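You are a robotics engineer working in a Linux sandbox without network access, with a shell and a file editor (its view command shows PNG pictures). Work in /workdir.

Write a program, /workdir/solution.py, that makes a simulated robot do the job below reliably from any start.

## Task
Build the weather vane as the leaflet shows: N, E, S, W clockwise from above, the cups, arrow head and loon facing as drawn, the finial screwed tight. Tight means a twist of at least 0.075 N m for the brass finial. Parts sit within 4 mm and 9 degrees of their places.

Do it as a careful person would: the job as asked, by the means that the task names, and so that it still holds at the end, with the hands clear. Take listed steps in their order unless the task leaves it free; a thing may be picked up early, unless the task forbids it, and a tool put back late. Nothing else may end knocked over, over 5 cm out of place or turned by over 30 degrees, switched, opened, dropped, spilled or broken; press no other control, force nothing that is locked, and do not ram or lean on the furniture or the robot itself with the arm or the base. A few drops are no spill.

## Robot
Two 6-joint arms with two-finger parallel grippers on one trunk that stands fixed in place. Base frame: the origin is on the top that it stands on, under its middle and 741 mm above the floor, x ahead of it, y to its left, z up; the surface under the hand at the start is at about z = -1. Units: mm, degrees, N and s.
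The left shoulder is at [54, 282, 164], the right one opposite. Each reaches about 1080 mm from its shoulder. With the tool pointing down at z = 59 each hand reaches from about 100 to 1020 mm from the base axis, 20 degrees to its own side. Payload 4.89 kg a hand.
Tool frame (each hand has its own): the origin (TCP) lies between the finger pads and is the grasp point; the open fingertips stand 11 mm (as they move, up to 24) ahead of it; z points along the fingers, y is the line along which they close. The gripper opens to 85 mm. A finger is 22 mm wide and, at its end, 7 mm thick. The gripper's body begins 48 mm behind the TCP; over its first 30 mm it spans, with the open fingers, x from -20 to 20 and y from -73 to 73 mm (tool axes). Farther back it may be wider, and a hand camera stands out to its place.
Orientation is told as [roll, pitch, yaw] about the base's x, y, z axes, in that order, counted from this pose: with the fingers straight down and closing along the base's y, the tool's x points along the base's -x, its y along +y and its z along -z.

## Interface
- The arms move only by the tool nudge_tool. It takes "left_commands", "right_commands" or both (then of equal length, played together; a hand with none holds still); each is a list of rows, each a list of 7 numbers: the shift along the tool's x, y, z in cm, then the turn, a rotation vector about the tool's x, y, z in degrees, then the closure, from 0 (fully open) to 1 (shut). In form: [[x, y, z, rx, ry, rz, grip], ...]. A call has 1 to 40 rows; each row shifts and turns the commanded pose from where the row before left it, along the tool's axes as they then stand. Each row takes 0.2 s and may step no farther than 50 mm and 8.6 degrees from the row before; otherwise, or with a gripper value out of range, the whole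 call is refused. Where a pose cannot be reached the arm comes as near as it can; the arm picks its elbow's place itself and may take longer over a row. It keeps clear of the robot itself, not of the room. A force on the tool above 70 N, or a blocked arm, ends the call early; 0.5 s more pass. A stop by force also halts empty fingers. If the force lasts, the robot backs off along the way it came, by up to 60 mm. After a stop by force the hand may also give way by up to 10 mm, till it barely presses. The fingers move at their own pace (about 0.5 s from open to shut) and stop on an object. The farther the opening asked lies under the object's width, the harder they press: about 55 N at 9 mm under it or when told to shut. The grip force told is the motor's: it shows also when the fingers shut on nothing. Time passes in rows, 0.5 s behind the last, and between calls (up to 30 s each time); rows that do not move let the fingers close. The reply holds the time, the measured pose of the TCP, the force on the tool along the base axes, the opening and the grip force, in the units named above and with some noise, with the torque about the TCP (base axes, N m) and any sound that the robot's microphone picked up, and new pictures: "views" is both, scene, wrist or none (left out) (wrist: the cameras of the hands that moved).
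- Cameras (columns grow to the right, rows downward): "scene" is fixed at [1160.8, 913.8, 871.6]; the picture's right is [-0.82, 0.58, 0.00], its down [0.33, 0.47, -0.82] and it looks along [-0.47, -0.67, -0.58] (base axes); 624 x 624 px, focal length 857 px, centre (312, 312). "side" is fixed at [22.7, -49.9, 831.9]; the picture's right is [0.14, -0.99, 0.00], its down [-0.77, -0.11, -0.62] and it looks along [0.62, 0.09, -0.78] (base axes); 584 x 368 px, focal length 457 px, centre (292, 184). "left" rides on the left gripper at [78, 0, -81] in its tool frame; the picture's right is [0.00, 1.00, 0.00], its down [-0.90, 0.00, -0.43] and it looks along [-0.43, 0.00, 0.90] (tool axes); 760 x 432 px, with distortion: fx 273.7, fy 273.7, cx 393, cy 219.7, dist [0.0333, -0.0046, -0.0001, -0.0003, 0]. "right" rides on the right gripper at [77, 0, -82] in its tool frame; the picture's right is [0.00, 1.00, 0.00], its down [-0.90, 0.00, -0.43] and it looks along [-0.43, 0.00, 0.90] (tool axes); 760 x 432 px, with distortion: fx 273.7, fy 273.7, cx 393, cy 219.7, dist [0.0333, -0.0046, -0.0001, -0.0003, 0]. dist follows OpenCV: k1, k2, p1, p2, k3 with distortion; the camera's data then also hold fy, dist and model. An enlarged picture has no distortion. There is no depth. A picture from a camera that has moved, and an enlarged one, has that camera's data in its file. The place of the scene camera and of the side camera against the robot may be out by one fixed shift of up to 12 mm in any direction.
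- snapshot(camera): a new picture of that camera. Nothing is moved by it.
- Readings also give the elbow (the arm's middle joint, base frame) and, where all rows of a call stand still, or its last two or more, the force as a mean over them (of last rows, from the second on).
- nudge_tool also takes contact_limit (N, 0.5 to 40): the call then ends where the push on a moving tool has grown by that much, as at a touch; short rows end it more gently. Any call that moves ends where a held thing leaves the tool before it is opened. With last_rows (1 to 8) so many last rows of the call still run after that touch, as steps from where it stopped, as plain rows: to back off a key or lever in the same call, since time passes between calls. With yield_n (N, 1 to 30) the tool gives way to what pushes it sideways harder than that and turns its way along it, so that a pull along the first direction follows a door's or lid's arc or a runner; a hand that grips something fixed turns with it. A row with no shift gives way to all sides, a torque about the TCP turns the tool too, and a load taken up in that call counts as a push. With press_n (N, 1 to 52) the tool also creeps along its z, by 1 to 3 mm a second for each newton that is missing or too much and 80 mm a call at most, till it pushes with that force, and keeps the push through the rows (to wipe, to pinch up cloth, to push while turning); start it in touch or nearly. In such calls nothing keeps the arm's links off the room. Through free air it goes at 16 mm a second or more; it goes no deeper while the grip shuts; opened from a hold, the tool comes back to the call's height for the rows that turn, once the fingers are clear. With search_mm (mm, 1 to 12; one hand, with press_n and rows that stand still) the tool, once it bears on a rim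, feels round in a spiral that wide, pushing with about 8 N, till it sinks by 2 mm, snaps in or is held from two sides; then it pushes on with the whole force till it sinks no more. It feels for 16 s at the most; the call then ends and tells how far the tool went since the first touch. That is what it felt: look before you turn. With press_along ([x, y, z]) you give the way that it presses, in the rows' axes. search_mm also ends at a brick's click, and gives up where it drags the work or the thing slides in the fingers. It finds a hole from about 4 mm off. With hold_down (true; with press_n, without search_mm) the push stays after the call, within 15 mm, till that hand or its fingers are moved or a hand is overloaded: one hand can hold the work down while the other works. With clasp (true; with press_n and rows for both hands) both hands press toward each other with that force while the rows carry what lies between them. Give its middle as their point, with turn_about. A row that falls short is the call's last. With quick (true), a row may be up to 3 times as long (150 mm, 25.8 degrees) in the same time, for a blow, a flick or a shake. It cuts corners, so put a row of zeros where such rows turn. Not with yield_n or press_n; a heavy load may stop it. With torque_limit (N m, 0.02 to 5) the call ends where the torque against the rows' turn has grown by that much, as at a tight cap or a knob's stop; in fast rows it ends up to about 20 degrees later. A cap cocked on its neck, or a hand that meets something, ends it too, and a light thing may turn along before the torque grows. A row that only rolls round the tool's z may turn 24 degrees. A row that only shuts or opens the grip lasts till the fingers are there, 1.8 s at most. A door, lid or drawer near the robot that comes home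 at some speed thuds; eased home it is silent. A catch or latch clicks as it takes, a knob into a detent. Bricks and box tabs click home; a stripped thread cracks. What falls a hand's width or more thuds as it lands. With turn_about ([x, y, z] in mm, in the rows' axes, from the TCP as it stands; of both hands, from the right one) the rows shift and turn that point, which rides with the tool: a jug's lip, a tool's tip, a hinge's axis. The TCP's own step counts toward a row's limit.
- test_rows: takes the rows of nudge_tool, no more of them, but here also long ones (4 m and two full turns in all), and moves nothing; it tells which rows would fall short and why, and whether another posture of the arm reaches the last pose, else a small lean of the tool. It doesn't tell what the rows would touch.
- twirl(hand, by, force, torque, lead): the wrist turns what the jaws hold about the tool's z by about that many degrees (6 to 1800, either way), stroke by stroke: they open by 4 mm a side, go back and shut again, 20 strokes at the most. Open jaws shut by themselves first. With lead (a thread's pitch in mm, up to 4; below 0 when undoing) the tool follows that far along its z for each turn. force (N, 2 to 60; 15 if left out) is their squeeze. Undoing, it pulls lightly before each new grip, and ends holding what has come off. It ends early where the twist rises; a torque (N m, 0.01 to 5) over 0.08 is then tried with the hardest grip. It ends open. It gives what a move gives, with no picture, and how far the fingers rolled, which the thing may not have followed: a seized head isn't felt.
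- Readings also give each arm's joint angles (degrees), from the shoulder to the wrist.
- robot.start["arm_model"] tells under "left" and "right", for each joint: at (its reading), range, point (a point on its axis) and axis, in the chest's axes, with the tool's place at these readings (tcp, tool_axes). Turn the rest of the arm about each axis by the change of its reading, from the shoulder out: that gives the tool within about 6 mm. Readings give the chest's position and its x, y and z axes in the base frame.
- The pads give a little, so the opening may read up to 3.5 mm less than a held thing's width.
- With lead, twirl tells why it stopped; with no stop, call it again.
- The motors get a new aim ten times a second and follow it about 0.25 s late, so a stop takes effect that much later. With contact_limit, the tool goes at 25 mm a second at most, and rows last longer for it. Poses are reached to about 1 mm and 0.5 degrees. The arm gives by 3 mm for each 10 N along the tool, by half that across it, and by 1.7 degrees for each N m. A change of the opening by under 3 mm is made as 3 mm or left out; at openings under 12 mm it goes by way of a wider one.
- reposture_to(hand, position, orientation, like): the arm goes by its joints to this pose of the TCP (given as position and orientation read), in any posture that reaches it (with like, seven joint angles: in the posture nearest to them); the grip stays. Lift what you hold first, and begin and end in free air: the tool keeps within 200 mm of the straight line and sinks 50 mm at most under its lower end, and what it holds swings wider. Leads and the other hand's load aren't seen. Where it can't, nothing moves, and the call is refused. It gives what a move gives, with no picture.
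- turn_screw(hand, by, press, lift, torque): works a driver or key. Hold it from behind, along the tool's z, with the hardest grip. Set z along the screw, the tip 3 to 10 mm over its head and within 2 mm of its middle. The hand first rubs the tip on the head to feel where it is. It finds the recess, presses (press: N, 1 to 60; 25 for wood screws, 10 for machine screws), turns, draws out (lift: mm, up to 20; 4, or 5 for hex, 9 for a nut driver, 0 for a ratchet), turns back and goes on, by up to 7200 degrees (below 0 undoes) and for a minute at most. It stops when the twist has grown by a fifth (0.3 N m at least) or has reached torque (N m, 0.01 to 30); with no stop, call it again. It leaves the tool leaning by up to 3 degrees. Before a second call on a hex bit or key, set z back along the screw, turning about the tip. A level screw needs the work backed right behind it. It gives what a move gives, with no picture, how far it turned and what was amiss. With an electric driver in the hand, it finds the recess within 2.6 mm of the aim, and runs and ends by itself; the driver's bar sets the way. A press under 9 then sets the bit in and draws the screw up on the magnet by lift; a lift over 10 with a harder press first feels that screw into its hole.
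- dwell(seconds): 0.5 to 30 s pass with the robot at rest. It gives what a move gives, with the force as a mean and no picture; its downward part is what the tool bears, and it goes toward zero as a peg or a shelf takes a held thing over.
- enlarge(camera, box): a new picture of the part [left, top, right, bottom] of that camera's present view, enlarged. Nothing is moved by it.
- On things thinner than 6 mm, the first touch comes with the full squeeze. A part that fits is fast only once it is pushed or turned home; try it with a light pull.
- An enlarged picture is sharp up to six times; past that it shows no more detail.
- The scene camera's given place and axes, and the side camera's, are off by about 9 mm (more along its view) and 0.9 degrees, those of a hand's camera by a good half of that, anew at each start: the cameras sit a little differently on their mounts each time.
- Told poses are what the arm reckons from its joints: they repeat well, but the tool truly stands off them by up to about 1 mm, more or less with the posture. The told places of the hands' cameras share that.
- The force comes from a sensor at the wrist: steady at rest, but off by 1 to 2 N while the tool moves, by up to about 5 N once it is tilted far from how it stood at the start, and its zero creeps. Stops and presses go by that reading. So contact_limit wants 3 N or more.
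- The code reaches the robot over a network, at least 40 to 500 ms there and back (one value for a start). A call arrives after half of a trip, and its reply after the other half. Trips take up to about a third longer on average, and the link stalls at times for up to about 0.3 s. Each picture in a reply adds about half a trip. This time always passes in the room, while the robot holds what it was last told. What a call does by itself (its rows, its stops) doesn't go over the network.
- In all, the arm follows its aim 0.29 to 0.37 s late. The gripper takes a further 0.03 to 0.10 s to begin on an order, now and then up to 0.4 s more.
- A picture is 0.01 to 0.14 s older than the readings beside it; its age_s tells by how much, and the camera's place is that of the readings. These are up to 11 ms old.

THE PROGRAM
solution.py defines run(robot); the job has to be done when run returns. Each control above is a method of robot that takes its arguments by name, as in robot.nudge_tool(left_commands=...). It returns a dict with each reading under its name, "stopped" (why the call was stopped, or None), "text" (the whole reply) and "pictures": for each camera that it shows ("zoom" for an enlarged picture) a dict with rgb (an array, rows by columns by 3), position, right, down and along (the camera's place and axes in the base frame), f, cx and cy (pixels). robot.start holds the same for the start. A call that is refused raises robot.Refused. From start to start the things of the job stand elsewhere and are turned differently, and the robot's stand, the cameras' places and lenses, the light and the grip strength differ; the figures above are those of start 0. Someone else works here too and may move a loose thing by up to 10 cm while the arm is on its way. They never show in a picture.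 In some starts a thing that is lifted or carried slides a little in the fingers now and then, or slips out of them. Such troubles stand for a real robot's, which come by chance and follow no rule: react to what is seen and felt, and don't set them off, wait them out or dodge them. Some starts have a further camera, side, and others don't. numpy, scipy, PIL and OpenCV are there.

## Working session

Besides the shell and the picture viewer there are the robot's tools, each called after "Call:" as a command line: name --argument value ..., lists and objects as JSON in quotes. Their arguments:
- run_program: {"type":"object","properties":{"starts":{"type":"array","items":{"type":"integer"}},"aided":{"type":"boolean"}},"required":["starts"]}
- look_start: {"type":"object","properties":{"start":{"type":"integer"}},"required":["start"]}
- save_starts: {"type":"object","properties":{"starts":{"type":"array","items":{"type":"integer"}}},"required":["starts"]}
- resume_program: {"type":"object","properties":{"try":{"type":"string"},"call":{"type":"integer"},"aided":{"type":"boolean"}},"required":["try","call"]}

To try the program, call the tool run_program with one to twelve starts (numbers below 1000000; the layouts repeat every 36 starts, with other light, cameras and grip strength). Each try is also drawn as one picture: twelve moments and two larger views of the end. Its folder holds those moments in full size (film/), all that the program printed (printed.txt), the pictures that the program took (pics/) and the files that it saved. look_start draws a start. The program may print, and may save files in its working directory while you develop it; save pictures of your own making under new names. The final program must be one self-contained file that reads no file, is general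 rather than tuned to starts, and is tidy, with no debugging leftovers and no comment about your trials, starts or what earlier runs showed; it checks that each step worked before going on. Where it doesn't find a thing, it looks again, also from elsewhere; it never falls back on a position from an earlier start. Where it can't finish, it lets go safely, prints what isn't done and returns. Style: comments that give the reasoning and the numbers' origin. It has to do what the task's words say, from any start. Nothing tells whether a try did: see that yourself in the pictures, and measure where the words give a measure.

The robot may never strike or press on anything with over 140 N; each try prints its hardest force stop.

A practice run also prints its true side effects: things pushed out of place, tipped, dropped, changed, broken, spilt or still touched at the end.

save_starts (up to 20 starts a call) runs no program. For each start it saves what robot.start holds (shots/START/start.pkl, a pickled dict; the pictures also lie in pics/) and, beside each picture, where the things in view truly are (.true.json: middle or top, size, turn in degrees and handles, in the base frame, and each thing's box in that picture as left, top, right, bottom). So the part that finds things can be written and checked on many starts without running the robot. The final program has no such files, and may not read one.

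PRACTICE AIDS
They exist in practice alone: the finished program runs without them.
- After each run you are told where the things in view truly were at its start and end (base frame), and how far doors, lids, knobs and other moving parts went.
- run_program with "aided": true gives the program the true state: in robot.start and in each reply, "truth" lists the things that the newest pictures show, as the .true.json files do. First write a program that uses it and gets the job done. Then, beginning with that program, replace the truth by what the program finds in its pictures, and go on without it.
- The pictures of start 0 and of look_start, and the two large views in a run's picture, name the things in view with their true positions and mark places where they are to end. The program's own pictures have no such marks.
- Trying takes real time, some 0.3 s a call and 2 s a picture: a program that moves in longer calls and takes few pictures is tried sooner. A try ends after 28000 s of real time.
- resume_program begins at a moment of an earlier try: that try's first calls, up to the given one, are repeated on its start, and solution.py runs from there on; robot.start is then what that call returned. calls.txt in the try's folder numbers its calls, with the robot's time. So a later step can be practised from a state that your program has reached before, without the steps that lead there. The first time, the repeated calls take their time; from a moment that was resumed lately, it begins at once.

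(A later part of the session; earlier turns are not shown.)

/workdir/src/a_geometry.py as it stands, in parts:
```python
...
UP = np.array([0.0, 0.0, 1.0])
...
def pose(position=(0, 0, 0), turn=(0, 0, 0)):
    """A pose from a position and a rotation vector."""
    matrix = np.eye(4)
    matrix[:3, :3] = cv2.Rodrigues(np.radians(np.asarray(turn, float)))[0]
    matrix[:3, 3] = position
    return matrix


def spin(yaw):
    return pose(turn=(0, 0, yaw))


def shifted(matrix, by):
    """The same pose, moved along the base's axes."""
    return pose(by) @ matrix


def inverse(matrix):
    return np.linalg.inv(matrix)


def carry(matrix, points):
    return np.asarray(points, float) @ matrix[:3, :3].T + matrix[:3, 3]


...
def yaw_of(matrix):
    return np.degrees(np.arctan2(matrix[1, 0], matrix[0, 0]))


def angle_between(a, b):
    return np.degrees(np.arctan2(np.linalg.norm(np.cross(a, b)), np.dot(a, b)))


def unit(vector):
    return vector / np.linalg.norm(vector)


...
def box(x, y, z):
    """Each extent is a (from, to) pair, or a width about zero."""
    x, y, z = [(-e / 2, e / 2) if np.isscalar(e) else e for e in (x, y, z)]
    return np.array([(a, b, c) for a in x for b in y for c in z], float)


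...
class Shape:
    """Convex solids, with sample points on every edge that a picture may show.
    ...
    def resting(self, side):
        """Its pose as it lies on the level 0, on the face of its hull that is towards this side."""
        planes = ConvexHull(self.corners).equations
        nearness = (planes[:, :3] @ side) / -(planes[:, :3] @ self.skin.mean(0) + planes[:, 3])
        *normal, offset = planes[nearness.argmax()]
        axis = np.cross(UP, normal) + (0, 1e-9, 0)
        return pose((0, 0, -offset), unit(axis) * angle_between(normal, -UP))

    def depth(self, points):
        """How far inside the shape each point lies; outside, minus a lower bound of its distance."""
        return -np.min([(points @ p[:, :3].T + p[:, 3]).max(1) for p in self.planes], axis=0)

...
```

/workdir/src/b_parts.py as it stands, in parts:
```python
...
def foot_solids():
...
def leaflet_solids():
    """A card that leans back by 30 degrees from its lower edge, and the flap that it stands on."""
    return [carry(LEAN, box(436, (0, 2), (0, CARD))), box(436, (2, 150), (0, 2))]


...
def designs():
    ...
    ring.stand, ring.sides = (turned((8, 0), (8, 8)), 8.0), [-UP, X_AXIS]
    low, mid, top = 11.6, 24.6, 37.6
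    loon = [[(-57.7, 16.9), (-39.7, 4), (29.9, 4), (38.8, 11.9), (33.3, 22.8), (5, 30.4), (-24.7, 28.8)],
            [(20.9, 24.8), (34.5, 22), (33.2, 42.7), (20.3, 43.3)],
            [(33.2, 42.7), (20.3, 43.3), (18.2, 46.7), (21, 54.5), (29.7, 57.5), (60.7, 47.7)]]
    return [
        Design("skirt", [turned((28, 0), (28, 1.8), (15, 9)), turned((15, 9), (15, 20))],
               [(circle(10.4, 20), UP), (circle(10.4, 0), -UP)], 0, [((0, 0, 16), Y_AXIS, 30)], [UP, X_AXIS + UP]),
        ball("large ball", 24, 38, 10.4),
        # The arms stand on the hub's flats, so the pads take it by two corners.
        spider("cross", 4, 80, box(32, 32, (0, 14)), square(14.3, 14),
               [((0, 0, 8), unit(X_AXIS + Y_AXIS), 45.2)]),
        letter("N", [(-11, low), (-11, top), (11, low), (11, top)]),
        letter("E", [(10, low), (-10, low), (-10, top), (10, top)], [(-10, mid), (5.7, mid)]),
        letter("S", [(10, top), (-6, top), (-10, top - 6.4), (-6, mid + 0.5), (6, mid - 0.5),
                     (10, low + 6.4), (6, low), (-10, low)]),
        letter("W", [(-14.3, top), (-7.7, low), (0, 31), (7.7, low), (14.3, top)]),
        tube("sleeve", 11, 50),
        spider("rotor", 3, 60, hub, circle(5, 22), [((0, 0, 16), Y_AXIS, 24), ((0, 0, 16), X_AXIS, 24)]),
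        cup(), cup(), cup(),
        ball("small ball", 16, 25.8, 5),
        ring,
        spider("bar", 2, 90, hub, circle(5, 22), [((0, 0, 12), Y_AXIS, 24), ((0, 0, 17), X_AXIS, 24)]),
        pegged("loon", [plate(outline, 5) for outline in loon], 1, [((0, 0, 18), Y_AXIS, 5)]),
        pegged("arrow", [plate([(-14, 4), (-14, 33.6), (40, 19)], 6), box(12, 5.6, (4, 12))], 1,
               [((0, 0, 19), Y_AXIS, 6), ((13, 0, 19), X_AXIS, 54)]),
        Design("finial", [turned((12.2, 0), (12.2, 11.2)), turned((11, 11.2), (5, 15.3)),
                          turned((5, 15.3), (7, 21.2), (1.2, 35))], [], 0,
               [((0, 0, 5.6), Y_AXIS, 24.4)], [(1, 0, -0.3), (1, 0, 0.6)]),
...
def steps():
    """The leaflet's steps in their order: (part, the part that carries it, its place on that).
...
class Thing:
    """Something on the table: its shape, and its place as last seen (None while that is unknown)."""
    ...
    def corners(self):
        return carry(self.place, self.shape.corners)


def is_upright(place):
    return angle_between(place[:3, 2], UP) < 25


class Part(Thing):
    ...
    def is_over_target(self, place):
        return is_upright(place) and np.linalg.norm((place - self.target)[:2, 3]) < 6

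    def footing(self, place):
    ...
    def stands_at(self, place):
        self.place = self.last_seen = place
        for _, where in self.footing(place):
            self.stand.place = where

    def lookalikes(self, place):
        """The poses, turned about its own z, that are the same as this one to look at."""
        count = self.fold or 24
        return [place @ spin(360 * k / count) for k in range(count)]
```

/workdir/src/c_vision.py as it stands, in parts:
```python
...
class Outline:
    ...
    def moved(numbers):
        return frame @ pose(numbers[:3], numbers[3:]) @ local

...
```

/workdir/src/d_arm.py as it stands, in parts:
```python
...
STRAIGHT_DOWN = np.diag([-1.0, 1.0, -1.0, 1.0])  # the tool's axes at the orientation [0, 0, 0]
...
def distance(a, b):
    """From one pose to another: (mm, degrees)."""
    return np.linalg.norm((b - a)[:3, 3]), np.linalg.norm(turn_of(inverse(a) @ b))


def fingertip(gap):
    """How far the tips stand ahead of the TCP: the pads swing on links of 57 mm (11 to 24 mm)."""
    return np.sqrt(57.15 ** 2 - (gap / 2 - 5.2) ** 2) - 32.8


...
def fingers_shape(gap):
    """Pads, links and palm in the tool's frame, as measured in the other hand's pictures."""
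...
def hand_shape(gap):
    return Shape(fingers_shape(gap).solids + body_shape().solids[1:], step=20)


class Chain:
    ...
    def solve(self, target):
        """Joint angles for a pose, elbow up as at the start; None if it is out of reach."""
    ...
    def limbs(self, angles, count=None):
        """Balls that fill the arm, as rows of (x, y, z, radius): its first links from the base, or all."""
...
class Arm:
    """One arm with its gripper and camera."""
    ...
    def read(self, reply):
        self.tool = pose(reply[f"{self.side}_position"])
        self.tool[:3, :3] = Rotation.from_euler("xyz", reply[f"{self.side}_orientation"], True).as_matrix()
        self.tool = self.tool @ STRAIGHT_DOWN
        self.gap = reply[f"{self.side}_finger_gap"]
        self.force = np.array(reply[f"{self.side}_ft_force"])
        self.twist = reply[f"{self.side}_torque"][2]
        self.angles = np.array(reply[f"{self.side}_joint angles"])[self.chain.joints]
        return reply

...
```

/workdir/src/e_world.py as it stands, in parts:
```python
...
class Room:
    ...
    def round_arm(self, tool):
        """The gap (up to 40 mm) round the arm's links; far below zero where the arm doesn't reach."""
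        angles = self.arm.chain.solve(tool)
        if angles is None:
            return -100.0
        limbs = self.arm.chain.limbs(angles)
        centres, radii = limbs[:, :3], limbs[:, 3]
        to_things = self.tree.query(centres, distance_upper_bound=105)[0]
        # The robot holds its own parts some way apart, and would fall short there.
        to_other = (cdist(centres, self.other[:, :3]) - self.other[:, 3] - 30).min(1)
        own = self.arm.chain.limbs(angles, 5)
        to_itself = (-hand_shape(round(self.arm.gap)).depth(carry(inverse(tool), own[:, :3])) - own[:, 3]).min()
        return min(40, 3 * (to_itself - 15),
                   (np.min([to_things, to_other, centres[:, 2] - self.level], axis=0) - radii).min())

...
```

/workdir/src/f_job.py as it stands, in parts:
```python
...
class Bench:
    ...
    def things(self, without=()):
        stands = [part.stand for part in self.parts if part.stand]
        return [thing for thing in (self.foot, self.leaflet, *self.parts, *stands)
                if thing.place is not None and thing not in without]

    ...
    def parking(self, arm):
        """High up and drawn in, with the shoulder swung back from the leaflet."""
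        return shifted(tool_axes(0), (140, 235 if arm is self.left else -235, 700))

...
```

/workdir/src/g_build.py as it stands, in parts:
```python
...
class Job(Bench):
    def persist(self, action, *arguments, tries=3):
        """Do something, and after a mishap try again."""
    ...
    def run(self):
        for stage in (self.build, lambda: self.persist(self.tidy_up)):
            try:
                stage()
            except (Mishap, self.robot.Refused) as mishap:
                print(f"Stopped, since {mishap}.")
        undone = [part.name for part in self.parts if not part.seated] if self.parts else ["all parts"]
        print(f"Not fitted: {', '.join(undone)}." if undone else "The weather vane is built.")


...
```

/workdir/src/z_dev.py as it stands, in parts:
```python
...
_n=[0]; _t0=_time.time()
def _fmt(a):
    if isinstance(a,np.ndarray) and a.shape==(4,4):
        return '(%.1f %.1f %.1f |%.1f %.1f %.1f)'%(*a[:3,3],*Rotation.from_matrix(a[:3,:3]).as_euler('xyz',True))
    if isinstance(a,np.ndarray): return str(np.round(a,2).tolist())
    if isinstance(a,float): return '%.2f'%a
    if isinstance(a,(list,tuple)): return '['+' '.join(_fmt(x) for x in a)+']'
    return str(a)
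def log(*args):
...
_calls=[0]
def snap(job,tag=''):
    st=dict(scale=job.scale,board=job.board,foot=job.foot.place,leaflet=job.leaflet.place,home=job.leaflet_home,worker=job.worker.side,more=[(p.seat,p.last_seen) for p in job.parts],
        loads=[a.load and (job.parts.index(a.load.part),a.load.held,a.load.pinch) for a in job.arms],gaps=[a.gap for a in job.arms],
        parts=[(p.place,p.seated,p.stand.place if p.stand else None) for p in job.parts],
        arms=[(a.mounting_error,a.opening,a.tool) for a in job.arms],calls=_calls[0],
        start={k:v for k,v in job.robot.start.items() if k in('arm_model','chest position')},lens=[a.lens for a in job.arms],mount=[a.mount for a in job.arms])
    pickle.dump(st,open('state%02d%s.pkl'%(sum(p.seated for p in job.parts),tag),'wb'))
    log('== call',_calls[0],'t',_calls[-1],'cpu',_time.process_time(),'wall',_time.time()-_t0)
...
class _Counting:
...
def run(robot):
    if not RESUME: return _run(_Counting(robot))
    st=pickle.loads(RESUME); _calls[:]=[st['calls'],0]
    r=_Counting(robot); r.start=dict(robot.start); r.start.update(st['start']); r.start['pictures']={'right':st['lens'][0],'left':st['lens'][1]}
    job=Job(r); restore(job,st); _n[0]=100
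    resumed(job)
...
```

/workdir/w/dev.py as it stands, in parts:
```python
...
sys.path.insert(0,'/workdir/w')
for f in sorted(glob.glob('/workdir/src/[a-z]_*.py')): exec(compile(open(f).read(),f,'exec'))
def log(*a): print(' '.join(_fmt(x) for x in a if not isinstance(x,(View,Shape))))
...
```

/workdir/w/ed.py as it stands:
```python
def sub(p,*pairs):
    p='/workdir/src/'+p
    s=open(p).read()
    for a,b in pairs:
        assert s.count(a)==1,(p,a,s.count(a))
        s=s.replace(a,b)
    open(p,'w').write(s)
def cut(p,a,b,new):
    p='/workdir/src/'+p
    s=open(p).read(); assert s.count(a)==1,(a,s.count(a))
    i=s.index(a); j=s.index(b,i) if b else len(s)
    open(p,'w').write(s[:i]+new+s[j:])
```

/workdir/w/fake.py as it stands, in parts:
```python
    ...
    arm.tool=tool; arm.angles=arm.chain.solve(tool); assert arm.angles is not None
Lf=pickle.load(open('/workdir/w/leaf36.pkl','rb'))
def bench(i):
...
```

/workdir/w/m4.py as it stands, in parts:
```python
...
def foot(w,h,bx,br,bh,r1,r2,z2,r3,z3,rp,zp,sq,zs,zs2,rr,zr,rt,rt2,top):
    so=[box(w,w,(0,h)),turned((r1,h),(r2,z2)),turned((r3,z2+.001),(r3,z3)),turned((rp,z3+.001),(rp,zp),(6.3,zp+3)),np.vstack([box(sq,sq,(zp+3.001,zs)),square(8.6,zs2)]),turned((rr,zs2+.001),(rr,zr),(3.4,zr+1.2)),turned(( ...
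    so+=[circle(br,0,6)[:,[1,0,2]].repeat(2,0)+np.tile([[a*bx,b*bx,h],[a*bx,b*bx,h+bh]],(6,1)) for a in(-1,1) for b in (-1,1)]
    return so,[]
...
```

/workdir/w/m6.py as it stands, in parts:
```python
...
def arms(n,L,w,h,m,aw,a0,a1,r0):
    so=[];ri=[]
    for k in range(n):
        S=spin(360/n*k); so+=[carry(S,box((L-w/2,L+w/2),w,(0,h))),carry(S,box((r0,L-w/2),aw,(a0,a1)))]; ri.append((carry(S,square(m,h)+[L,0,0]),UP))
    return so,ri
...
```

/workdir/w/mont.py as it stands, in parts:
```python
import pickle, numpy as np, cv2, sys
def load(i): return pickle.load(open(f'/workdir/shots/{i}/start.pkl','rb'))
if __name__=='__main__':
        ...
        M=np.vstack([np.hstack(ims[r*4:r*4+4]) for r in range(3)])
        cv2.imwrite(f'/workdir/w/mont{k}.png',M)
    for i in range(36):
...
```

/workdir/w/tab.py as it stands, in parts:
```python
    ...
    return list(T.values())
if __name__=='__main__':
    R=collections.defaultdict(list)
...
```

View /workdir/runs/021_start48/film.png

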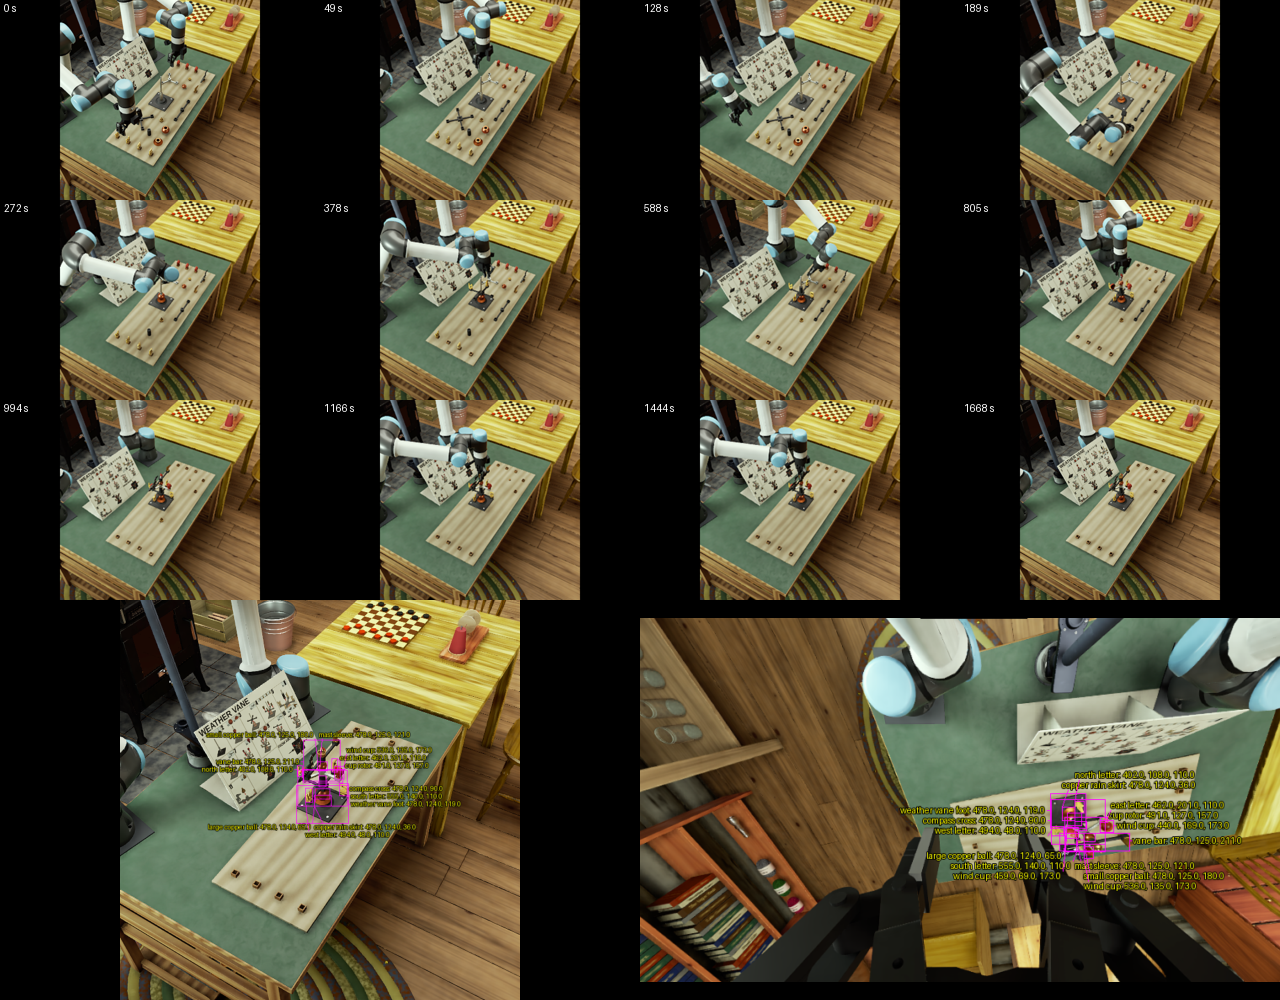

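```bash
cd /workdir && cat > w/sim.py <<'E'
"""Offline stand-in: python3 sim.py LAYOUT [seed=..] [slip=p] [move=p] [slide=p] [only=name,..] [from=N]"""
import os
os.environ['OMP_NUM_THREADS']=os.environ['OPENBLAS_NUM_THREADS']='1'
import sys,pickle,glob,time,traceback,shutil
sys.path.insert(0,'/workdir/w')
for f in sorted(glob.glob('/workdir/src/[a-z]_*.py')): exec(compile(open(f).read(),f,'exec'))
cv2.setNumThreads(1)
from tab import truth
Lf=pickle.load(open('/workdir/w/leaf36.pkl','rb'))
LAY={'bar':[(0,-156,0)],'cross':[(-196,40,-45)],'rotor':[(205.5,53.8,-90)],'sleeve':[(-264,-73,0)],'loon':[(323,-156,0)],'skirt':[(-284,-146,0)],
 'large ball':[(-196,-146,0)],'small ball':[(196,-68.5,0)],'finial':[(-136,-83,0)],'ring':[(284,-68,0)],'arrow':[(196,-156,0)],'cup':[(381,-68,0),(381,5,0),(381,78,0)]}
COL={'foot':(70,70,75),'leaflet':(225,225,215),'stand':(120,85,50),'skirt':(190,95,55),'large ball':(190,95,55),'small ball':(190,95,55),'cup':(190,95,55),
 'cross':(45,45,45),'rotor':(45,45,45),'bar':(45,45,45),'sleeve':(45,45,45),'loon':(45,45,45),'board':(200,185,150)}
class T:
    def __init__(s,name,shape,place,part=None): s.name,s.shape,s.place,s.part,s.on=name,shape,place,part,None
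_faces={}
def faces(shape):
    if id(shape) not in _faces:
        out=[]
        for so in shape.solids:
            h=ConvexHull(so); out.append((so,h.simplices,h.equations))
        _faces[id(shape)]=(shape,out)
    return _faces[id(shape)][1]
def render(items,cam,f,c,size,rng,k=2):
    W,H=size[0]*k,size[1]*k; f=f*k; c=np.array(c)*k-0.5
    img=np.empty((H,W,3),np.uint8); img[:]=(70,110,85); Z=np.zeros((H,W),np.float32)
    for name,shape,place in items:
        M=inverse(cam)@place; col=np.array(COL.get(name,(200,160,70)),float)
        for so,tri,eq in faces(shape):
            P=carry(M,so)
            if P[:,2].min()<8: continue
            px=c+f*P[:,:2]/P[:,2:]
            lo=np.maximum(np.floor(px.min(0)).astype(int),0); hi=np.minimum(np.ceil(px.max(0)).astype(int)+1,(W,H))
            if (hi<=lo).any(): continue
            n=eq[:,:3]@M[:3,:3].T; d=(n*P[tri[:,0]]).sum(1); fr=np.flatnonzero(d<0)
            ids=np.zeros((hi[1]-lo[1],hi[0]-lo[0]),np.uint16); q=np.round((px-lo)*16).astype(np.int32)
            for j in fr: cv2.fillConvexPoly(ids,q[tri[j]],int(j)+1,8,4)
            yy,xx=np.nonzero(ids); j=ids[yy,xx]-1; yy+=lo[1]; xx+=lo[0]
            a=(n/d[:,None]).astype(np.float32)
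            iz=np.clip(a[j,0]*((xx-c[0])/f)+a[j,1]*((yy-c[1])/f)+a[j,2],1/P[:,2].max(),1/P[:,2].min())
            m=iz>Z[yy,xx]; yy,xx,j=yy[m],xx[m],j[m]; Z[yy,xx]=iz[m]
            sh=0.7+0.3*(eq[:,:3]@place[:3,:3].T)@unit(np.array([.3,.5,.8]))
            img[yy,xx]=np.clip(sh[:,None]*col,0,255).astype(np.uint8)[j]
    img=cv2.GaussianBlur(cv2.resize(img,tuple(size),interpolation=cv2.INTER_AREA),(0,0),0.8)
    return np.clip(img+rng.integers(-3,4,img.shape,dtype=np.int16),0,255).astype(np.uint8)
class Sim:
    class Refused(Exception): pass
    def __init__(s,i,seed=0,slip=0,move=0,slide=0,only=None):
        s.rng=rng=np.random.default_rng([i,seed]); s.p=dict(slip=slip,move=move,slide=slide); s.only=only
        s.start=pickle.load(open(f'/workdir/shots/{i}/start.pkl','rb'))
        F,sc,P,_=Lf[i]; s.sc=sc; s.F=F; s.z=F[2,3]; s.t=0
        P=pose((*P[:2,3],s.z-5))@spin(yaw_of(P)); s.home=P
        s.foot=T('foot',Shape(foot_solids(),scale=sc,step=2),F); s.leaf=T('leaflet',Shape(leaflet_solids(),scale=sc,step=6),P)
        s.board=[('board',Shape([box((x,x+60),(y,y+55),(-5,0)) for x in range(-420,420,60) for y in range(-200,130,55)],scale=sc/.96,step=100),F)]
        s.things=[s.foot,s.leaf]; lay={k:list(v) for k,v in LAY.items()}
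        for n,y in zip(rng.permutation(list('NESW')),(-155.5,-77.5,1,79)): lay[n]=[(-376.5,y,0)]
        cs=[Thing('foot',None)]
        for d,(_,c,seat) in zip(designs(),steps()):
            p=Part(d,sc,next(t for t in cs if t.name==c),seat); cs.append(p)
            x,y,a=lay[d.name].pop(); base=F@pose(np.array((x,y,0))*sc/.973)@spin(a)
            s.things.append(T(d.name,p.shape,base@p.rests[0],p))
            if p.stand: s.things.append(T('stand',p.stand.shape,base))
        s.arms={}
        for side in('left','right'):
            a=Arm(s,side); a.chain.allowed=a.chain.range.copy(); a.err=pose(rng.normal(0,3,3),rng.normal(0,.3,3)); a.held=None; a.tw=0.; a.fz=0; s.arms[side]=a
        s.turned=0; s.hits={}; s.moved=set(); s.events=[]
    def note(s,*a):
        log('## SIM',*a); s.events.append(' '.join(_fmt(x) for x in a))
    def reply(s,stopped=None,**k):
        r=dict(stopped=stopped,text='',time_s=s.t,**k)
        for side,a in s.arms.items():
            ang=np.zeros(7); ang[a.chain.joints]=a.angles
            r.update({side+'_position':a.tool[:3,3].copy(),side+'_orientation':Rotation.from_matrix((a.tool@STRAIGHT_DOWN)[:3,:3]).as_euler('xyz',True),
              side+'_finger_gap':a.gap,side+'_ft_force':s.rng.normal(0,.3,3)+(0,0,a.fz),side+'_torque':s.rng.normal(0,.012,3)+(0,0,a.tw),side+'_joint angles':ang})
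        return r
    def dwell(s,seconds): s.t+=seconds; return s.reply()
    def enlarge(s,camera,box):
        a=s.arms[camera]; L=a.lens; l,t,r,b=box; assert 0<=l<r<=760 and 0<=t<b<=432,box
        k=760/(r-l); f=L['f']*k; c=((L['cx']-l)*k,(L['cy']-t)*k); size=(760,round((b-t)*k)); cam=a.tool@a.mount
        items=s.board+[(t.name,t.shape,t.place) for t in s.things]+[('bar',fingers_shape(round(a.gap)),a.tool)]
        s.t+=.5
        return s.reply(pictures={'zoom':dict(rgb=render(items,cam@a.err,f,c,size,s.rng),position=cam[:3,3],right=cam[:3,0],down=cam[:3,1],along=cam[:3,2],f=f,cx=c[0],cy=c[1])})
    def test_rows(s,**k):
        (key,rows),=k.items(); a=s.arms[key.split('_')[0]]; tool=a.tool; assert len(rows)<=40
        for r in rows:
            tool=tool@pose(np.array(r[:3])*10,r[3:6])
            if a.chain.solve(tool) is None: return dict(text='would fall short')
        return dict(text='ok')
    def seats(s,t):
        c=next(x for x in s.things if x.name==t.part.carrier.name)
        return [c.place@x.part.seat for x in s.things if x.name==t.name]
    def support(s,t):
        """(z of the origin at which it bears, final pose or None)"""
        p=t.place
        if t is s.leaf: return s.z-5,pose((*p[:2,3],s.z-5))@spin(yaw_of(p))
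        for fl in t.part.flips:
            q=p@fl
            if angle_between(q[:3,2],UP)>25: continue
            for seat in s.seats(t):
                d=np.linalg.norm((q-seat)[:2,3])
                if d<3 and q[2,3]>seat[2,3]-3:
                    up=max(9*s.sc-s.turned/360*1.2,0) if t.name=='finial' else 0
                    best=min(t.part.lookalikes(seat),key=lambda x:distance(x,q)[1])
                    if distance(best,q)[1]>12: s.note('BAD turn at seat',t.name,distance(best,q)[1])
                    return seat[2,3]+up+p[2,3]-q[2,3],shifted(best,(0,0,up))
                if d<9 and q[2,3]>seat[2,3]+t.part.depth-2: return seat[2,3]+t.part.depth+p[2,3]-q[2,3],None
            if t.part.stand:
                for h in s.things:
                    if h.name=='stand' and np.linalg.norm((q-h.place)[:2,3])<3:
                        r=min((h.place@spin(y)@t.part.rests[0] for y in(0,90,180,270)),key=lambda x:distance(x,q)[1]); return r[2,3]+p[2,3]-q[2,3],r
        return p[2,3]-(carry(p,t.shape.corners)[:,2].min()-s.z),None
    def settle(s,t):
        side=-t.place[2,:3]; r=t.shape.resting(side)
        mid=carry(t.place,t.shape.middle); y=yaw_of(t.place@inverse(r)); r=spin(y)@r
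        t.place=shifted(r,(*(mid-carry(r,t.shape.middle))[:2],s.z))
    def free(s,t,place,gap=3,also=()):
        tree=cKDTree(np.vstack([carry(o.place,o.shape.skin) for o in s.things if o is not t and o not in also]))
        q=carry(inverse(s.F)@place,t.shape.corners)
        return tree.query(carry(place,t.shape.skin))[0].min()>gap and np.abs(q[:,0]).max()<415 and -195<q[:,1].min() and q[:,1].max()<125 and np.abs(q[:,:2]).max(1).min()>66
    def fall(s,t):
        z,fin=s.support(t)
        if fin is not None and t.place[2,3]-z<max(t.part.depth,25): t.place=fin; s.note('slip, fell back',t.name); return
        h=t.place[2,3]-s.z
        for n in range(400):
            rests=t.part.rests[1:]+([np.eye(4)] if not t.part.stand else [])
            k=s.rng.integers(len(rests)); r=spin(s.rng.uniform(0,360))@rests[k]
            if t.name in('cross','rotor','bar','skirt') and s.rng.random()<.9: r=spin(s.rng.uniform(0,360))
            p=shifted(r,(*(t.place[:2,3]+s.rng.normal(0,20+n/3,2)),s.z))
            if s.free(t,p): t.place=p; s.note('slip',t.name,'h',h,inverse(s.F)@p); return
        raise RuntimeError('no place')
    def wants(s,kind,t): return t.part and (not s.only or t.name in s.only) and (kind,id(t)) not in s.moved and (s.moved.add((kind,id(t))) or s.rng.random()<s.p[kind])
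    def grip(s,a,op):
        if a.held:
            t,H,w=a.held
            if op>w+.5:
                a.held=None; a.gap=op; a.tw=0; a.fz=0; z,fin=s.support(t)
                if t.place[2,3]-z>8: s.note('DROP',t.name,t.place[2,3]-z)
                if fin is not None: t.place=fin
                else: s.settle(t)
            return
        if op<a.gap:
            for t in s.things:
                q=carry(inverse(a.tool)@t.place,t.shape.skin)
                for g in np.arange(a.gap,op,-.5):
                    tip=fingertip(g); m=(np.abs(q[:,0])<11)&(q[:,2]<tip)&(q[:,2]>tip-37)&(np.abs(q[:,1])<a.gap/2+1)
                    if not m.any():
                        if np.linalg.norm(q,axis=1).min()>60: break
                        continue
                    w=np.ptp(q[m,1])
                    if w>=g-.5:
                        off=(q[m,1].max()+q[m,1].min())/2
                        if not t.part and t is not s.leaf: s.note('BAD grip on',t.name)
                        onmast=t.name=='finial' and s.support(t)[1] is not None
                        if not onmast: t.place=a.tool@pose((0,-off,0))@inverse(a.tool)@t.place
                        a.held=(t,inverse(a.tool)@t.place,w); a.gap=w-.3; a.went=0; a.onmast=onmast
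                        a.slip=s.rng.choice([s.rng.uniform(5,130),s.rng.uniform(5,500)]) if not onmast and s.wants('slip',t) else 1e9
                        a.slide=s.rng.uniform(5,300) if not onmast and s.wants('slide',t) else 1e9
                        return
        a.gap=op
    def bump(s,a):
        hand=hand_shape(round(a.gap)); L=a.chain.limbs(a.angles); inv=inverse(a.tool)
        held=a.held[0] if a.held else None
        for t in s.things:
            if t is held: continue
            mid=carry(t.place,t.shape.middle); ds={}
            if np.linalg.norm(mid-carry(a.tool,hand.middle))<t.shape.radius+hand.radius:
                q=carry(inv@t.place,t.shape.points); q=q[((q>hand.corners.min(0))&(q<hand.corners.max(0))).all(1)]
                if len(q): ds['hand']=hand.depth(q).max()-.5
            if (np.linalg.norm(L[:,:3]-mid,axis=1)-L[:,3]).min()<t.shape.radius: ds['limb']=(L[:,3]-cdist(L[:,:3],carry(t.place,t.shape.points[::3])).min(1)).max()-8
            if held and np.linalg.norm(mid-carry(held.place,held.shape.middle))<t.shape.radius+held.shape.radius and (held is s.leaf or s.support(held)[1] is None):
                ds['load']=held.shape.depth(carry(inverse(held.place)@t.place,t.shape.points[::2])).max()-.7
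            for k,d in ds.items():
                if d>0 and d>s.hits.get((k,t.name),0)+.5: s.hits[k,t.name]=d; s.note('HIT',a.side,k,t.name,d)
        d=s.z-carry(a.tool,hand.corners)[:,2].min()
        if d>0 and d>s.hits.get('board',0)+.5: s.hits['board']=d; s.note('HIT board',d)
    def nudge_tool(s,contact_limit=None,torque_limit=None,**k):
        (key,rows),=k.items(); a=s.arms[key.split('_')[0]]; s.t+=.9
        if not 1<=len(rows)<=40: raise s.Refused('rows')
        for r in rows:
            if np.linalg.norm(r[:3])>5.001 or np.linalg.norm(r[3:6])>(24 if np.abs(r[:5]).max()<1e-6 else 8.6) or not 0<=r[6]<=1: raise s.Refused(f'row {r}')
        for r in rows:
            s.t+=.2; s.grip(a,85*(1-r[6])); A=a.tool; B=A@pose(np.array(r[:3])*10,r[3:6]); mm,deg=distance(A,B)
            if mm+deg<1e-6: continue
            ang=a.chain.solve(B)
            if ang is None: s.note('SHORT',B); continue
            a.tool,a.angles=B,ang
            if a.held and a.onmast:
                t=a.held[0]; end=9*s.sc/1.2*360; s.turned=min(s.turned+r[5],end+3); t.place=s.support(t)[1]
                a.tw=np.interp(s.turned-end,(-20,-12,0,3),(.025,.09,.09,.45))*np.sign(r[5]) if r[5] else a.tw
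                if torque_limit and a.tw>torque_limit+.01: return s.reply('the torque grew')
            elif a.held:
                t,H,w=a.held; t.place=B@H; z,_=s.support(t); a.went+=mm; a.fz=0
                if t.place[2,3]<z:
                    over=z-t.place[2,3]; t.place=shifted(t.place,(0,0,over)); a.fz=over*3.3
                    if over>1.9 and contact_limit: a.tool=shifted(B,(0,0,over-.5)); return s.reply('touch as much as was asked')
                    if over>4: s.note('PRESS',t.name,over)
                if a.went>a.slide:
                    a.slide=1e9; d=pose(s.rng.normal(0,2.5,3)*(1,0,1),(0,s.rng.normal(0,6),0)); a.held=(t,d@H,w); t.place=B@d@H; s.note('slide',t.name,d)
                if a.went>a.slip:
                    a.held=None; a.gap=85*(1-r[6]); s.fall(t); return s.reply('the held thing left the tool')
            else:
                for t in s.things:
                    if t.part and t.place[2,3]<s.z+20 and np.linalg.norm((t.place-B)[:3,3])<120 and B[2,3]<A[2,3] and s.wants('move',t):
                        h=[x for x in s.things if x.name=='stand' and np.linalg.norm((x.place-t.place)[:2,3])<3]
                        for n in range(100):
                            d=pose(carry(spin(s.rng.uniform(0,360)),(s.rng.uniform(20,100),0,0)))@pose(t.place[:3,3],(0,0,s.rng.normal(0,20)))@pose(-t.place[:3,3])
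                            if s.free(t,d@t.place,10,h):
                                for x in (t,*h): x.place=d@x.place
                                s.note('moved',t.name,inverse(s.F)@t.place); break
            s.bump(a)
        return s.reply()
    def verdict(s):
        bad=[t.name for t in s.things if t.part and not any(distance(q,t.place@fl)[0]<2 and (not t.part.fold or distance(q,t.place)[1]<9) for seat in s.seats(t) for q in t.part.lookalikes(seat) for fl in t.part.flips)]
        if distance(s.leaf.place,s.home)[0]>40: bad.append('leaflet')
        return bad
def known(job,sim,n):
    "skip the set-up, and the first n parts"
    job.scale=sim.sc; job.board=sim.F; job.foot=Thing('foot',sim.foot.shape,sim.F,4); job.leaflet=Thing('leaflet',sim.leaf.shape,sim.home); job.leaflet_home=sim.home
    for d,(_,c,seat) in zip(designs(),steps()): job.parts.append(Part(d,sim.sc,next(t for t in (job.foot,*job.parts) if t.name==c),seat))
    for k,(p,t) in enumerate(zip(job.parts,[t for t in sim.things if t.part])):
        p.stands_at(t.place)
        if k<n: t.place=p.place=p.target; p.seated=True
    for a in job.arms:
        b=sim.arms[a.side]; a.mounting_error=b.err; b.tool=job.parking(a); b.angles=b.chain.solve(b.tool)
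    for a in job.arms: a.read(sim.reply())
    job.prepare=lambda:None
def one(i,o):
    tag=f"/tmp/sim/{i}_{o.get('seed',0)}"; shutil.rmtree(tag,ignore_errors=True); os.makedirs(tag); os.chdir(tag); _n[0]=0; _calls[:]=[0,0]
    sim=Sim(i,int(o.get('seed',0)),*(float(o.get(k,0)) for k in('slip','move','slide')),o['only'].split(',') if 'only' in o else None); t=time.time()
    import io,contextlib; out=io.StringIO()
    try:
        with contextlib.redirect_stdout(out):
            job=Job(_Counting(sim))
            if 'from' in o: known(job,sim,int(o['from']))
            if 'to' in o:
                try:
                    for p in job.parts[int(o['from']):int(o['to'])+1]: snap(job); job.persist(job.fit,p,tries=8)
                except Mishap as m: print('Stopped',m)
            else: job.run()
    except Exception: out.write(''.join(traceback.format_exc().splitlines(True)[-8:]))
    bad=sim.verdict()
    if 'to' in o:
        for p in job.parts[int(o['to'])+1:]:
            if p.name in bad: bad.remove(p.name)
        bad=[b for b in bad if b!='leaflet']
    print(f"== {tag} {'OK' if not bad else 'FAIL '+str(bad)} calls {_calls[0]} t {sim.t:.0f} cpu {time.time()-t:.0f}\n"+''.join('   '+e+'\n' for e in sim.events[:30])+out.getvalue().replace('The weather vane is built.\n',''),end='',flush=True)
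if __name__=='__main__':
    o=dict(a.split('=') for a in sys.argv[2:])
    for i in eval('['+sys.argv[1]+']'): one(i,o)
E
cd w && timeout 550 python3 sim.py 12; cat /tmp/sim/12_0/log.txt | head -50 | cut -c1-170
```

```text
== /tmp/sim/12_0 FAIL ['skirt', 'large ball', 'cross', 'N', 'E', 'S', 'W', 'sleeve', 'rotor', 'cup', 'cup', 'cup', 'small ball', 'ring', 'bar', 'loon', 'arrow', 'finial'] calls 67 t 95 cpu 6
Trying again, since the right camera's views of the foot don't agree.
Trying again, since the right camera's views of the foot don't agree.
Stopped, since the right camera's views of the foot don't agree.
Not fitted: all parts.
leaflet 0.99 (267.9 120.0 15.0 |-0.3 -0.5 95.8) #1
cal [0.62, 0.7, 0.71, 0.62, 0.51] [478.99 123.99 4.90 102.00 0.98 -0.33 3.24 -0.15 0.18 -0.57 0.05]
!! the right camera's views of the foot don't agree
== call 24 t 32.90 cpu 2.94 wall 2.68
cal [0.62, 0.7, 0.71, 0.63, 0.52] [478.99 123.99 4.95 102.00 0.98 -0.32 3.27 -0.11 0.18 -0.57 0.05]
!! the right camera's views of the foot don't agree
== call 44 t 60.20 cpu 4.75 wall 4.49
cal [0.62, 0.7, 0.71, 0.62, 0.51] [478.99 123.98 4.96 102.00 0.98 -0.33 3.27 -0.13 0.18 -0.57 0.05]
!! the right camera's views of the foot don't agree
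== call 64 t 87.50 cpu 6.58 wall 6.32
```

```bash
cd /workdir/w && python3 - <<'E'
s=open('sim.py').read()
s=s.replace("for so,tri,eq in faces(shape):\n","for ns,(so,tri,eq) in enumerate(faces(shape)):\n            if name=='foot': col=np.array([(90,90,95),(30,30,30),(70,70,70),(130,130,130),(50,50,50),(235,235,240)][min(ns,5)],float)\n")
s=s.replace("sh=0.7+0.3*","sh=0.6+0.45*").replace("(200,160,70)","(170,120,20)").replace("'board':(200,185,150)","'board':(190,180,160)").replace("(45,45,45)","(60,60,60)")
open('sim.py','w').write(s)
E
timeout 550 python3 sim.py 12; cat /tmp/sim/12_0/log.txt | grep -v "^  " | head -70 | cut -c1-170
```

```text
== /tmp/sim/12_0 FAIL ['N', 'E', 'S', 'W', 'sleeve', 'rotor', 'cup', 'cup', 'cup', 'small ball', 'ring', 'bar', 'loon', 'arrow', 'finial'] calls 320 t 445 cpu 99
   HIT right load cross 0.79
   DROP N 78.27
Trying again, since the N isn't at its place.
Trying again, since the N isn't at its place.
Trying again, since the N isn't at its place.
Trying again, since the N isn't at its place.
Trying again, since the N isn't at its place.
Trying again, since the N isn't at its place.
Trying again, since the N isn't at its place.
Stopped, since the N isn't at its place.
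Not fitted: N, E, S, W, sleeve, rotor, cup, cup, cup, small ball, ring, bar, loon, arrow, finial.
leaflet 0.99 (267.9 120.0 14.9 |-0.3 -0.5 95.8) #1
cal [0.92, 0.92, 0.91, 0.93, 0.91] [479.01 124.01 5.03 102.00 0.98 -0.42 3.31 -0.03 0.19 -0.56 0.04]
leaflet 0.99 (266.5 118.3 0.1 |-0.0 -0.0 95.9) #2
cal [0.92, 0.92, 0.91, 0.92, 0.92] [478.98 123.98 5.00 102.00 0.98 2.18 2.41 4.83 -0.33 -0.18 -0.41]
found bar 0.88 (-0.0 -157.0 -0.0 |-0.0 0.0 0.0)
found cross 0.86 (-197.1 40.2 -0.0 |0.0 0.0 -45.0)
found loon 0.91 (324.7 -156.7 13.9 |-0.0 -0.0 0.1)
found rotor 0.86 (206.6 54.1 0.0 |0.0 -0.0 -90.1)
found arrow 0.92 (197.1 -156.9 13.9 |0.0 -0.0 0.7)
found finial 0.91 (-136.7 -83.4 0.0 |-0.0 -0.0 -102.1)
found cup 0.88 (383.1 -68.2 13.9 |0.0 0.0 0.4)
found sleeve 0.88 (-265.5 -73.5 0.0 |0.0 -0.0 -102.1)
found cup 0.85 (382.7 78.5 13.9 |0.0 0.0 0.6)
found W 0.84 (-378.6 1.2 13.9 |-0.0 -0.0 -0.5)
found ring 0.87 (285.5 -68.2 7.8 |0.0 -0.0 -101.9)
found E 0.83 (-378.5 -156.2 13.9 |0.0 0.0 -0.8)
found S 0.83 (-378.6 -77.9 13.9 |-0.0 0.0 -0.8)
found cup 0.83 (382.6 5.3 13.9 |0.0 0.0 -0.2)
found small ball 0.85 (197.1 -69.0 0.0 |0.0 0.0 -101.9)
found N 0.81 (-378.8 79.4 13.9 |0.0 0.0 -0.9)
found skirt 0.80 (-285.6 -146.7 0.0 |0.0 -0.0 -101.9)
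found large ball 0.79 (-197.1 -146.8 0.0 |0.0 -0.0 -102.0)
letter [0.94 0.50 0.38 0.41] #3
letter [0.48 0.95 0.72 0.36] #4
letter [0.41 0.73 0.95 0.34] #5
letter [0.46 0.40 0.42 0.92] #6
== call 76 t 93.30 cpu 25.12 wall 24.89
plan skirt right tilts 50.00 50.00 cam 0.77 width 29.40 pinch [-4.0, 0.0, 19.06]
== call 97 t 131.90 cpu 43.72 wall 43.50
plan large ball right tilts 50.00 50.00 cam 0.77 width 47.03 pinch [0.0, 0.0, 8.34]
== call 118 t 166.70 cpu 58.43 wall 58.21
plan cross right tilts 50.00 50.00 cam 0.77 width 44.29 pinch [-7.0, 0.0, 17.28]
== call 139 t 201.50 cpu 62.32 wall 62.10
plan N right tilts 0.00 0.13 cam 0.00 width 5.88 pinch [0.0, 0.0, 11.31]
## SIM HIT right load cross 0.79
## SIM DROP N 78.27
!! the N isn't at its place
== call 170 t 240.80 cpu 65.52 wall 65.30
!! the N isn't at its place
== call 191 t 268.60 cpu 70.35 wall 70.13
!! the N isn't at its place
== call 212 t 296.60 cpu 75.11 wall 74.89
!! the N isn't at its place
== call 233 t 324.80 cpu 79.87 wall 79.65
!! the N isn't at its place
== call 254 t 353.00 cpu 84.65 wall 84.43
!! the N isn't at its place
== call 275 t 381.20 cpu 89.58 wall 89.36
!! the N isn't at its place
== call 296 t 409.40 cpu 94.50 wall 94.28
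!! the N isn't at its place
== call 317 t 437.60 cpu 99.47 wall 99.26
```

```bash
cd /workdir/w && python3 - <<'E'
s=open('sim.py').read()
s=s.replace("return seat[2,3]+up+p[2,3]-q[2,3],shifted(best,(0,0,up))","return seat[2,3]+up+p[2,3]-q[2,3],shifted(seat,(0,0,up))")
open('sim.py','w').write(s)
from ed import *
sub('b_parts.py',("""        return is_upright(place) and np.linalg.norm((place - self.target)[:2, 3]) < 6
""","""        x, y, z = (place - self.target)[:3, 3]
        return is_upright(place) and np.hypot(x, y) < 6 and z > -6
"""))
E
(timeout 550 python3 sim.py 12 & timeout 550 python3 sim.py 2; wait); grep "^plan\|^==\|^room" /tmp/sim/12_0/log.txt | paste - - | cut -c1-170
```

```text
== /tmp/sim/12_0 OK calls 700 t 1090 cpu 136
The finial is tight, at 0.21 N m.
== /tmp/sim/2_0 FAIL ['ring', 'bar', 'loon', 'arrow', 'finial'] calls 534 t 806 cpu 184
   BAD turn at seat ring 13.47
   BAD turn at seat ring 13.47
   BAD turn at seat ring 20.19
   BAD turn at seat ring 20.19
   HIT left load foot 1.24
   HIT left load foot 2.16
   HIT left load foot 3.09
   HIT left load small ball 0.73
   DROP ring 184.14
Trying again, since the skirt isn't in the fingers as it was.
Trying again, since the skirt isn't in the fingers as it was.
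Trying again, since the ring isn't at its place.
Trying again, since there is no way to grasp the ring.
Trying again, since there is no way to grasp the ring.
Trying again, since there is no way to grasp the ring.
Trying again, since there is no way to grasp the ring.
Trying again, since there is no way to grasp the ring.
Trying again, since there is no way to grasp the ring.
Stopped, since there is no way to grasp the ring.
Not fitted: ring, bar, loon, arrow, finial.
== call 76 t 93.30 cpu 27.49 wall 27.46	plan skirt right tilts 50.00 50.00 cam 0.77 width 29.40 pinch [-4.0, 0.0, 19.06]
== call 97 t 131.90 cpu 47.29 wall 47.34	plan large ball right tilts 50.00 50.00 cam 0.77 width 47.03 pinch [0.0, 0.0, 8.34]
== call 118 t 166.70 cpu 62.47 wall 62.58	plan cross right tilts 50.00 50.00 cam 0.77 width 44.29 pinch [-7.0, 0.0, 17.28]
== call 139 t 201.50 cpu 66.49 wall 66.61	plan N right tilts 0.00 0.09 cam 0.00 width 5.88 pinch [0.0, 0.0, 11.31]
== call 161 t 229.80 cpu 69.07 wall 69.20	plan E right tilts 0.00 1.17 cam -0.00 width 5.88 pinch [-0.0, 0.0, 11.31]
== call 183 t 260.50 cpu 71.91 wall 72.07	plan S right tilts 0.00 1.73 cam -0.00 width 5.88 pinch [-0.0, 0.0, 11.31]
== call 206 t 297.10 cpu 74.81 wall 75.00	plan W right tilts 0.00 1.55 cam 0.00 width 5.88 pinch [0.0, 0.0, 11.31]
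== call 228 t 333.20 cpu 77.40 wall 77.62	plan sleeve right tilts 30.00 30.00 cam 0.50 width 21.56 pinch [0.0, 0.0, 11.08]
== call 252 t 372.00 cpu 85.88 wall 86.17	room left -50.68 100.47
plan rotor left tilts 30.00 30.00 cam 0.50 width 23.52 pinch [0.0, 0.0, 17.47]	== call 289 t 429.10 cpu 90.18 wall 90.49
plan cup left tilts 0.00 0.16 cam 0.00 width 16.66 pinch [0.0, 0.0, 11.26]	== call 311 t 456.80 cpu 92.45 wall 92.77
plan cup left tilts 0.00 0.08 cam 0.00 width 16.66 pinch [0.0, 0.0, 11.26]	== call 333 t 484.30 cpu 94.69 wall 95.01
plan cup left tilts 0.00 0.17 cam 0.00 width 16.66 pinch [0.0, 0.0, 11.26]	== call 356 t 517.30 cpu 98.81 wall 99.15
plan small ball left tilts 0.00 0.00 cam 0.00 width 31.36 pinch [-0.0, 0.0, 14.38]	== call 377 t 549.30 cpu 101.33 wall 101.68
plan ring left tilts 0.00 0.00 cam -0.00 width 21.56 pinch [-0.0, 0.0, 21.08]	== call 398 t 577.90 cpu 113.97 wall 114.39
plan bar left tilts 0.00 0.00 cam -0.00 width 23.52 pinch [0.0, 0.0, 14.97]	== call 419 t 609.10 cpu 115.93 wall 116.36
plan loon left tilts 0.00 0.46 cam -0.00 width 4.90 pinch [-0.0, 0.0, 11.28]	== call 441 t 642.20 cpu 118.15 wall 118.59
plan arrow left tilts 0.00 0.24 cam -0.00 width 5.88 pinch [-0.0, 0.0, 11.31]	== call 463 t 669.50 cpu 120.16 wall 120.61
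room right -27.13 42.70	plan finial right tilts 10.00 10.00 cam 0.17 width 23.91 pinch [-7.0, 0.0, 20.95]
```

```bash
cd /workdir/w && grep -A16 "^plan skirt" /tmp/sim/2_0/log.txt | head -24| cut -c1-170; grep -A26 "^plan ring" /tmp/sim/2_0/log.txt | head -32| cut -c1-170; grep "^plan\|^room" ../runs/021_start48/log.txt | tail -12
```

```text
plan skirt right tilts 50.00 50.00 cam 0.77 width 29.42 pinch [-4.0, 0.0, 19.05]
  close 0.72 (-0.1 -0.1 -0.0 |-0.0 0.0 -0.2) #7
  shut 31.48 29.42 (-0.0 -0.0 -0.0 |0.0 0.0 -0.0) [-0.04, -0.31, -0.15]
  track foot 0.88 (-0.0 0.0 -0.0 |0.0 -0.0 -0.0) #8
  held 0.65 (0.0 -0.7 -0.1 |-0.0 -0.0 -0.0) 31.48 #9
  free 0.65 (0.1 -0.7 -0.1 |-0.0 -0.0 -0.1)
  free 0.65 (0.0 -0.7 -0.1 |0.1 -0.1 -0.1)
!! the skirt isn't in the fingers as it was
== call 89 t 121.70 cpu 47.18 wall 47.21
  track foot 0.87 (0.0 -0.0 -0.0 |0.0 -0.0 -0.0) #10
  held 0.65 (0.0 -0.7 -0.1 |-0.0 -0.0 -0.0) 31.48 #11
  free 0.65 (0.1 -0.7 -0.1 |-0.0 -0.0 -0.1)
  free 0.65 (0.0 -0.7 -0.1 |0.1 -0.1 -0.1)
!! the skirt isn't in the fingers as it was
== call 96 t 129.10 cpu 48.62 wall 48.67
  held 0.65 (-0.0 -0.7 -0.0 |-0.0 0.0 -0.0) 31.48 #12
  free 0.65 (-0.0 -0.7 -0.0 |-0.0 0.0 -0.1)
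--
plan skirt right tilts 50.00 50.00 cam 0.77 width 29.42 pinch [-4.0, 0.0, 19.05]
  close 0.72 (0.0 0.0 -0.0 |-0.0 -0.0 -2.1) #13
  shut 31.48 29.42 (-0.0 -0.0 0.0 |0.0 0.0 0.0) [-0.14, 0.89, 0.09]
  track foot 0.87 (-0.0 0.0 -0.0 |0.0 -0.0 0.0) #14
  held 0.65 (0.0 -0.7 -0.1 |-0.0 -0.0 -0.1) 31.48 #15
  free 0.65 (0.1 -0.7 -0.1 |-0.1 -0.0 -0.1)
plan ring left tilts 0.00 0.01 cam -0.00 width 21.57 pinch [-0.0, 0.0, 19.58]
  close 0.83 (-0.2 -0.1 0.0 |-0.0 0.0 -1.2) #80
  shut 21.23 21.57 (-0.0 0.0 -0.0 |-0.0 -0.0 -0.0) [0.21, -0.14, -0.29]
  track foot 0.95 (0.0 0.0 0.0 |-0.0 -0.0 0.0) #81
  held 0.73 (0.0 0.0 -0.1 |-0.0 -0.0 0.0) 21.23 #82
  free 0.83 (1.5 -0.0 -0.6 |0.0 -33.6 0.1) !! slid #83
## SIM BAD turn at seat ring 13.47
## SIM BAD turn at seat ring 13.47
## SIM BAD turn at seat ring 20.19
## SIM BAD turn at seat ring 20.19
## SIM HIT left load foot 1.24
## SIM HIT left load foot 2.16
## SIM HIT left load foot 3.09
  down 30.21 (0.0 0.0 30.2 |0.0 0.0 -0.0) [0.32, 0.35, -0.46] 21.23
  down 5 (0.0 0.0 5.0 |0.0 0.0 -0.0) [0.23, 0.03, 0.37] 21.23
## SIM HIT left load small ball 0.73
  down -1.50 (-0.0 -0.0 -1.5 |0.0 0.0 -0.0) [-0.0, -0.7, 0.01] 21.23
## SIM DROP ring 184.14
  track ring 0.27 (1.7 -1.2 -0.0 |0.1 0.2 0.0) #84
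  track ring 0.30 (0.1 -1.5 0.0 |-0.7 0.2 0.1) #85
  track ring 0.31 (1.4 -0.1 0.0 |-0.0 -0.5 0.0) #86
  track ring 0.15 (-0.1 -1.6 0.0 |0.7 -0.7 -0.0) #87
!! the ring isn't at its place
== call 423 t 624.90 cpu 129.54 wall 130.35
  seek ring [0.61 0.57 0.37 0.36 0.28 0.27] (92.6 -99.7 11.0 |-137.5 81.5 59.4) #88
  confirm ring [0.20 0.13 0.09 0.03 0.01 0.00] (61.4 -140.4 8.1 |-96.4 85.3 174.4) #89
  confirm ring [0.20 0.13 0.09 0.03 0.01 0.00] (61.4 -140.4 8.1 |-96.4 85.3 174.4) #90
--
plan ring right
plan ring right
plan ring right
plan ring left
room left 51.11 107.58
plan small ball left tilts 0.00 0.03 pinch [-0.0, 0.0, 14.4]
room left 51.11 107.58
plan ring left tilts 0.00 0.03 pinch [-0.0, 0.0, 21.08]
room left 51.11 107.58
plan bar left tilts 0.00 0.04 pinch [-0.0, 0.0, 14.98]
room left 51.11 107.58
plan loon left tilts 0.00 0.04 pinch [-0.0, 0.0, 11.28]
room left 51.11 107.58
plan arrow left tilts 0.00 3.40 pinch [-0.0, 0.0, 11.3]
room right -16.77 51.84
plan finial right tilts 10.00 9.97 pinch [-7.0, 0.0, 20.96]
```

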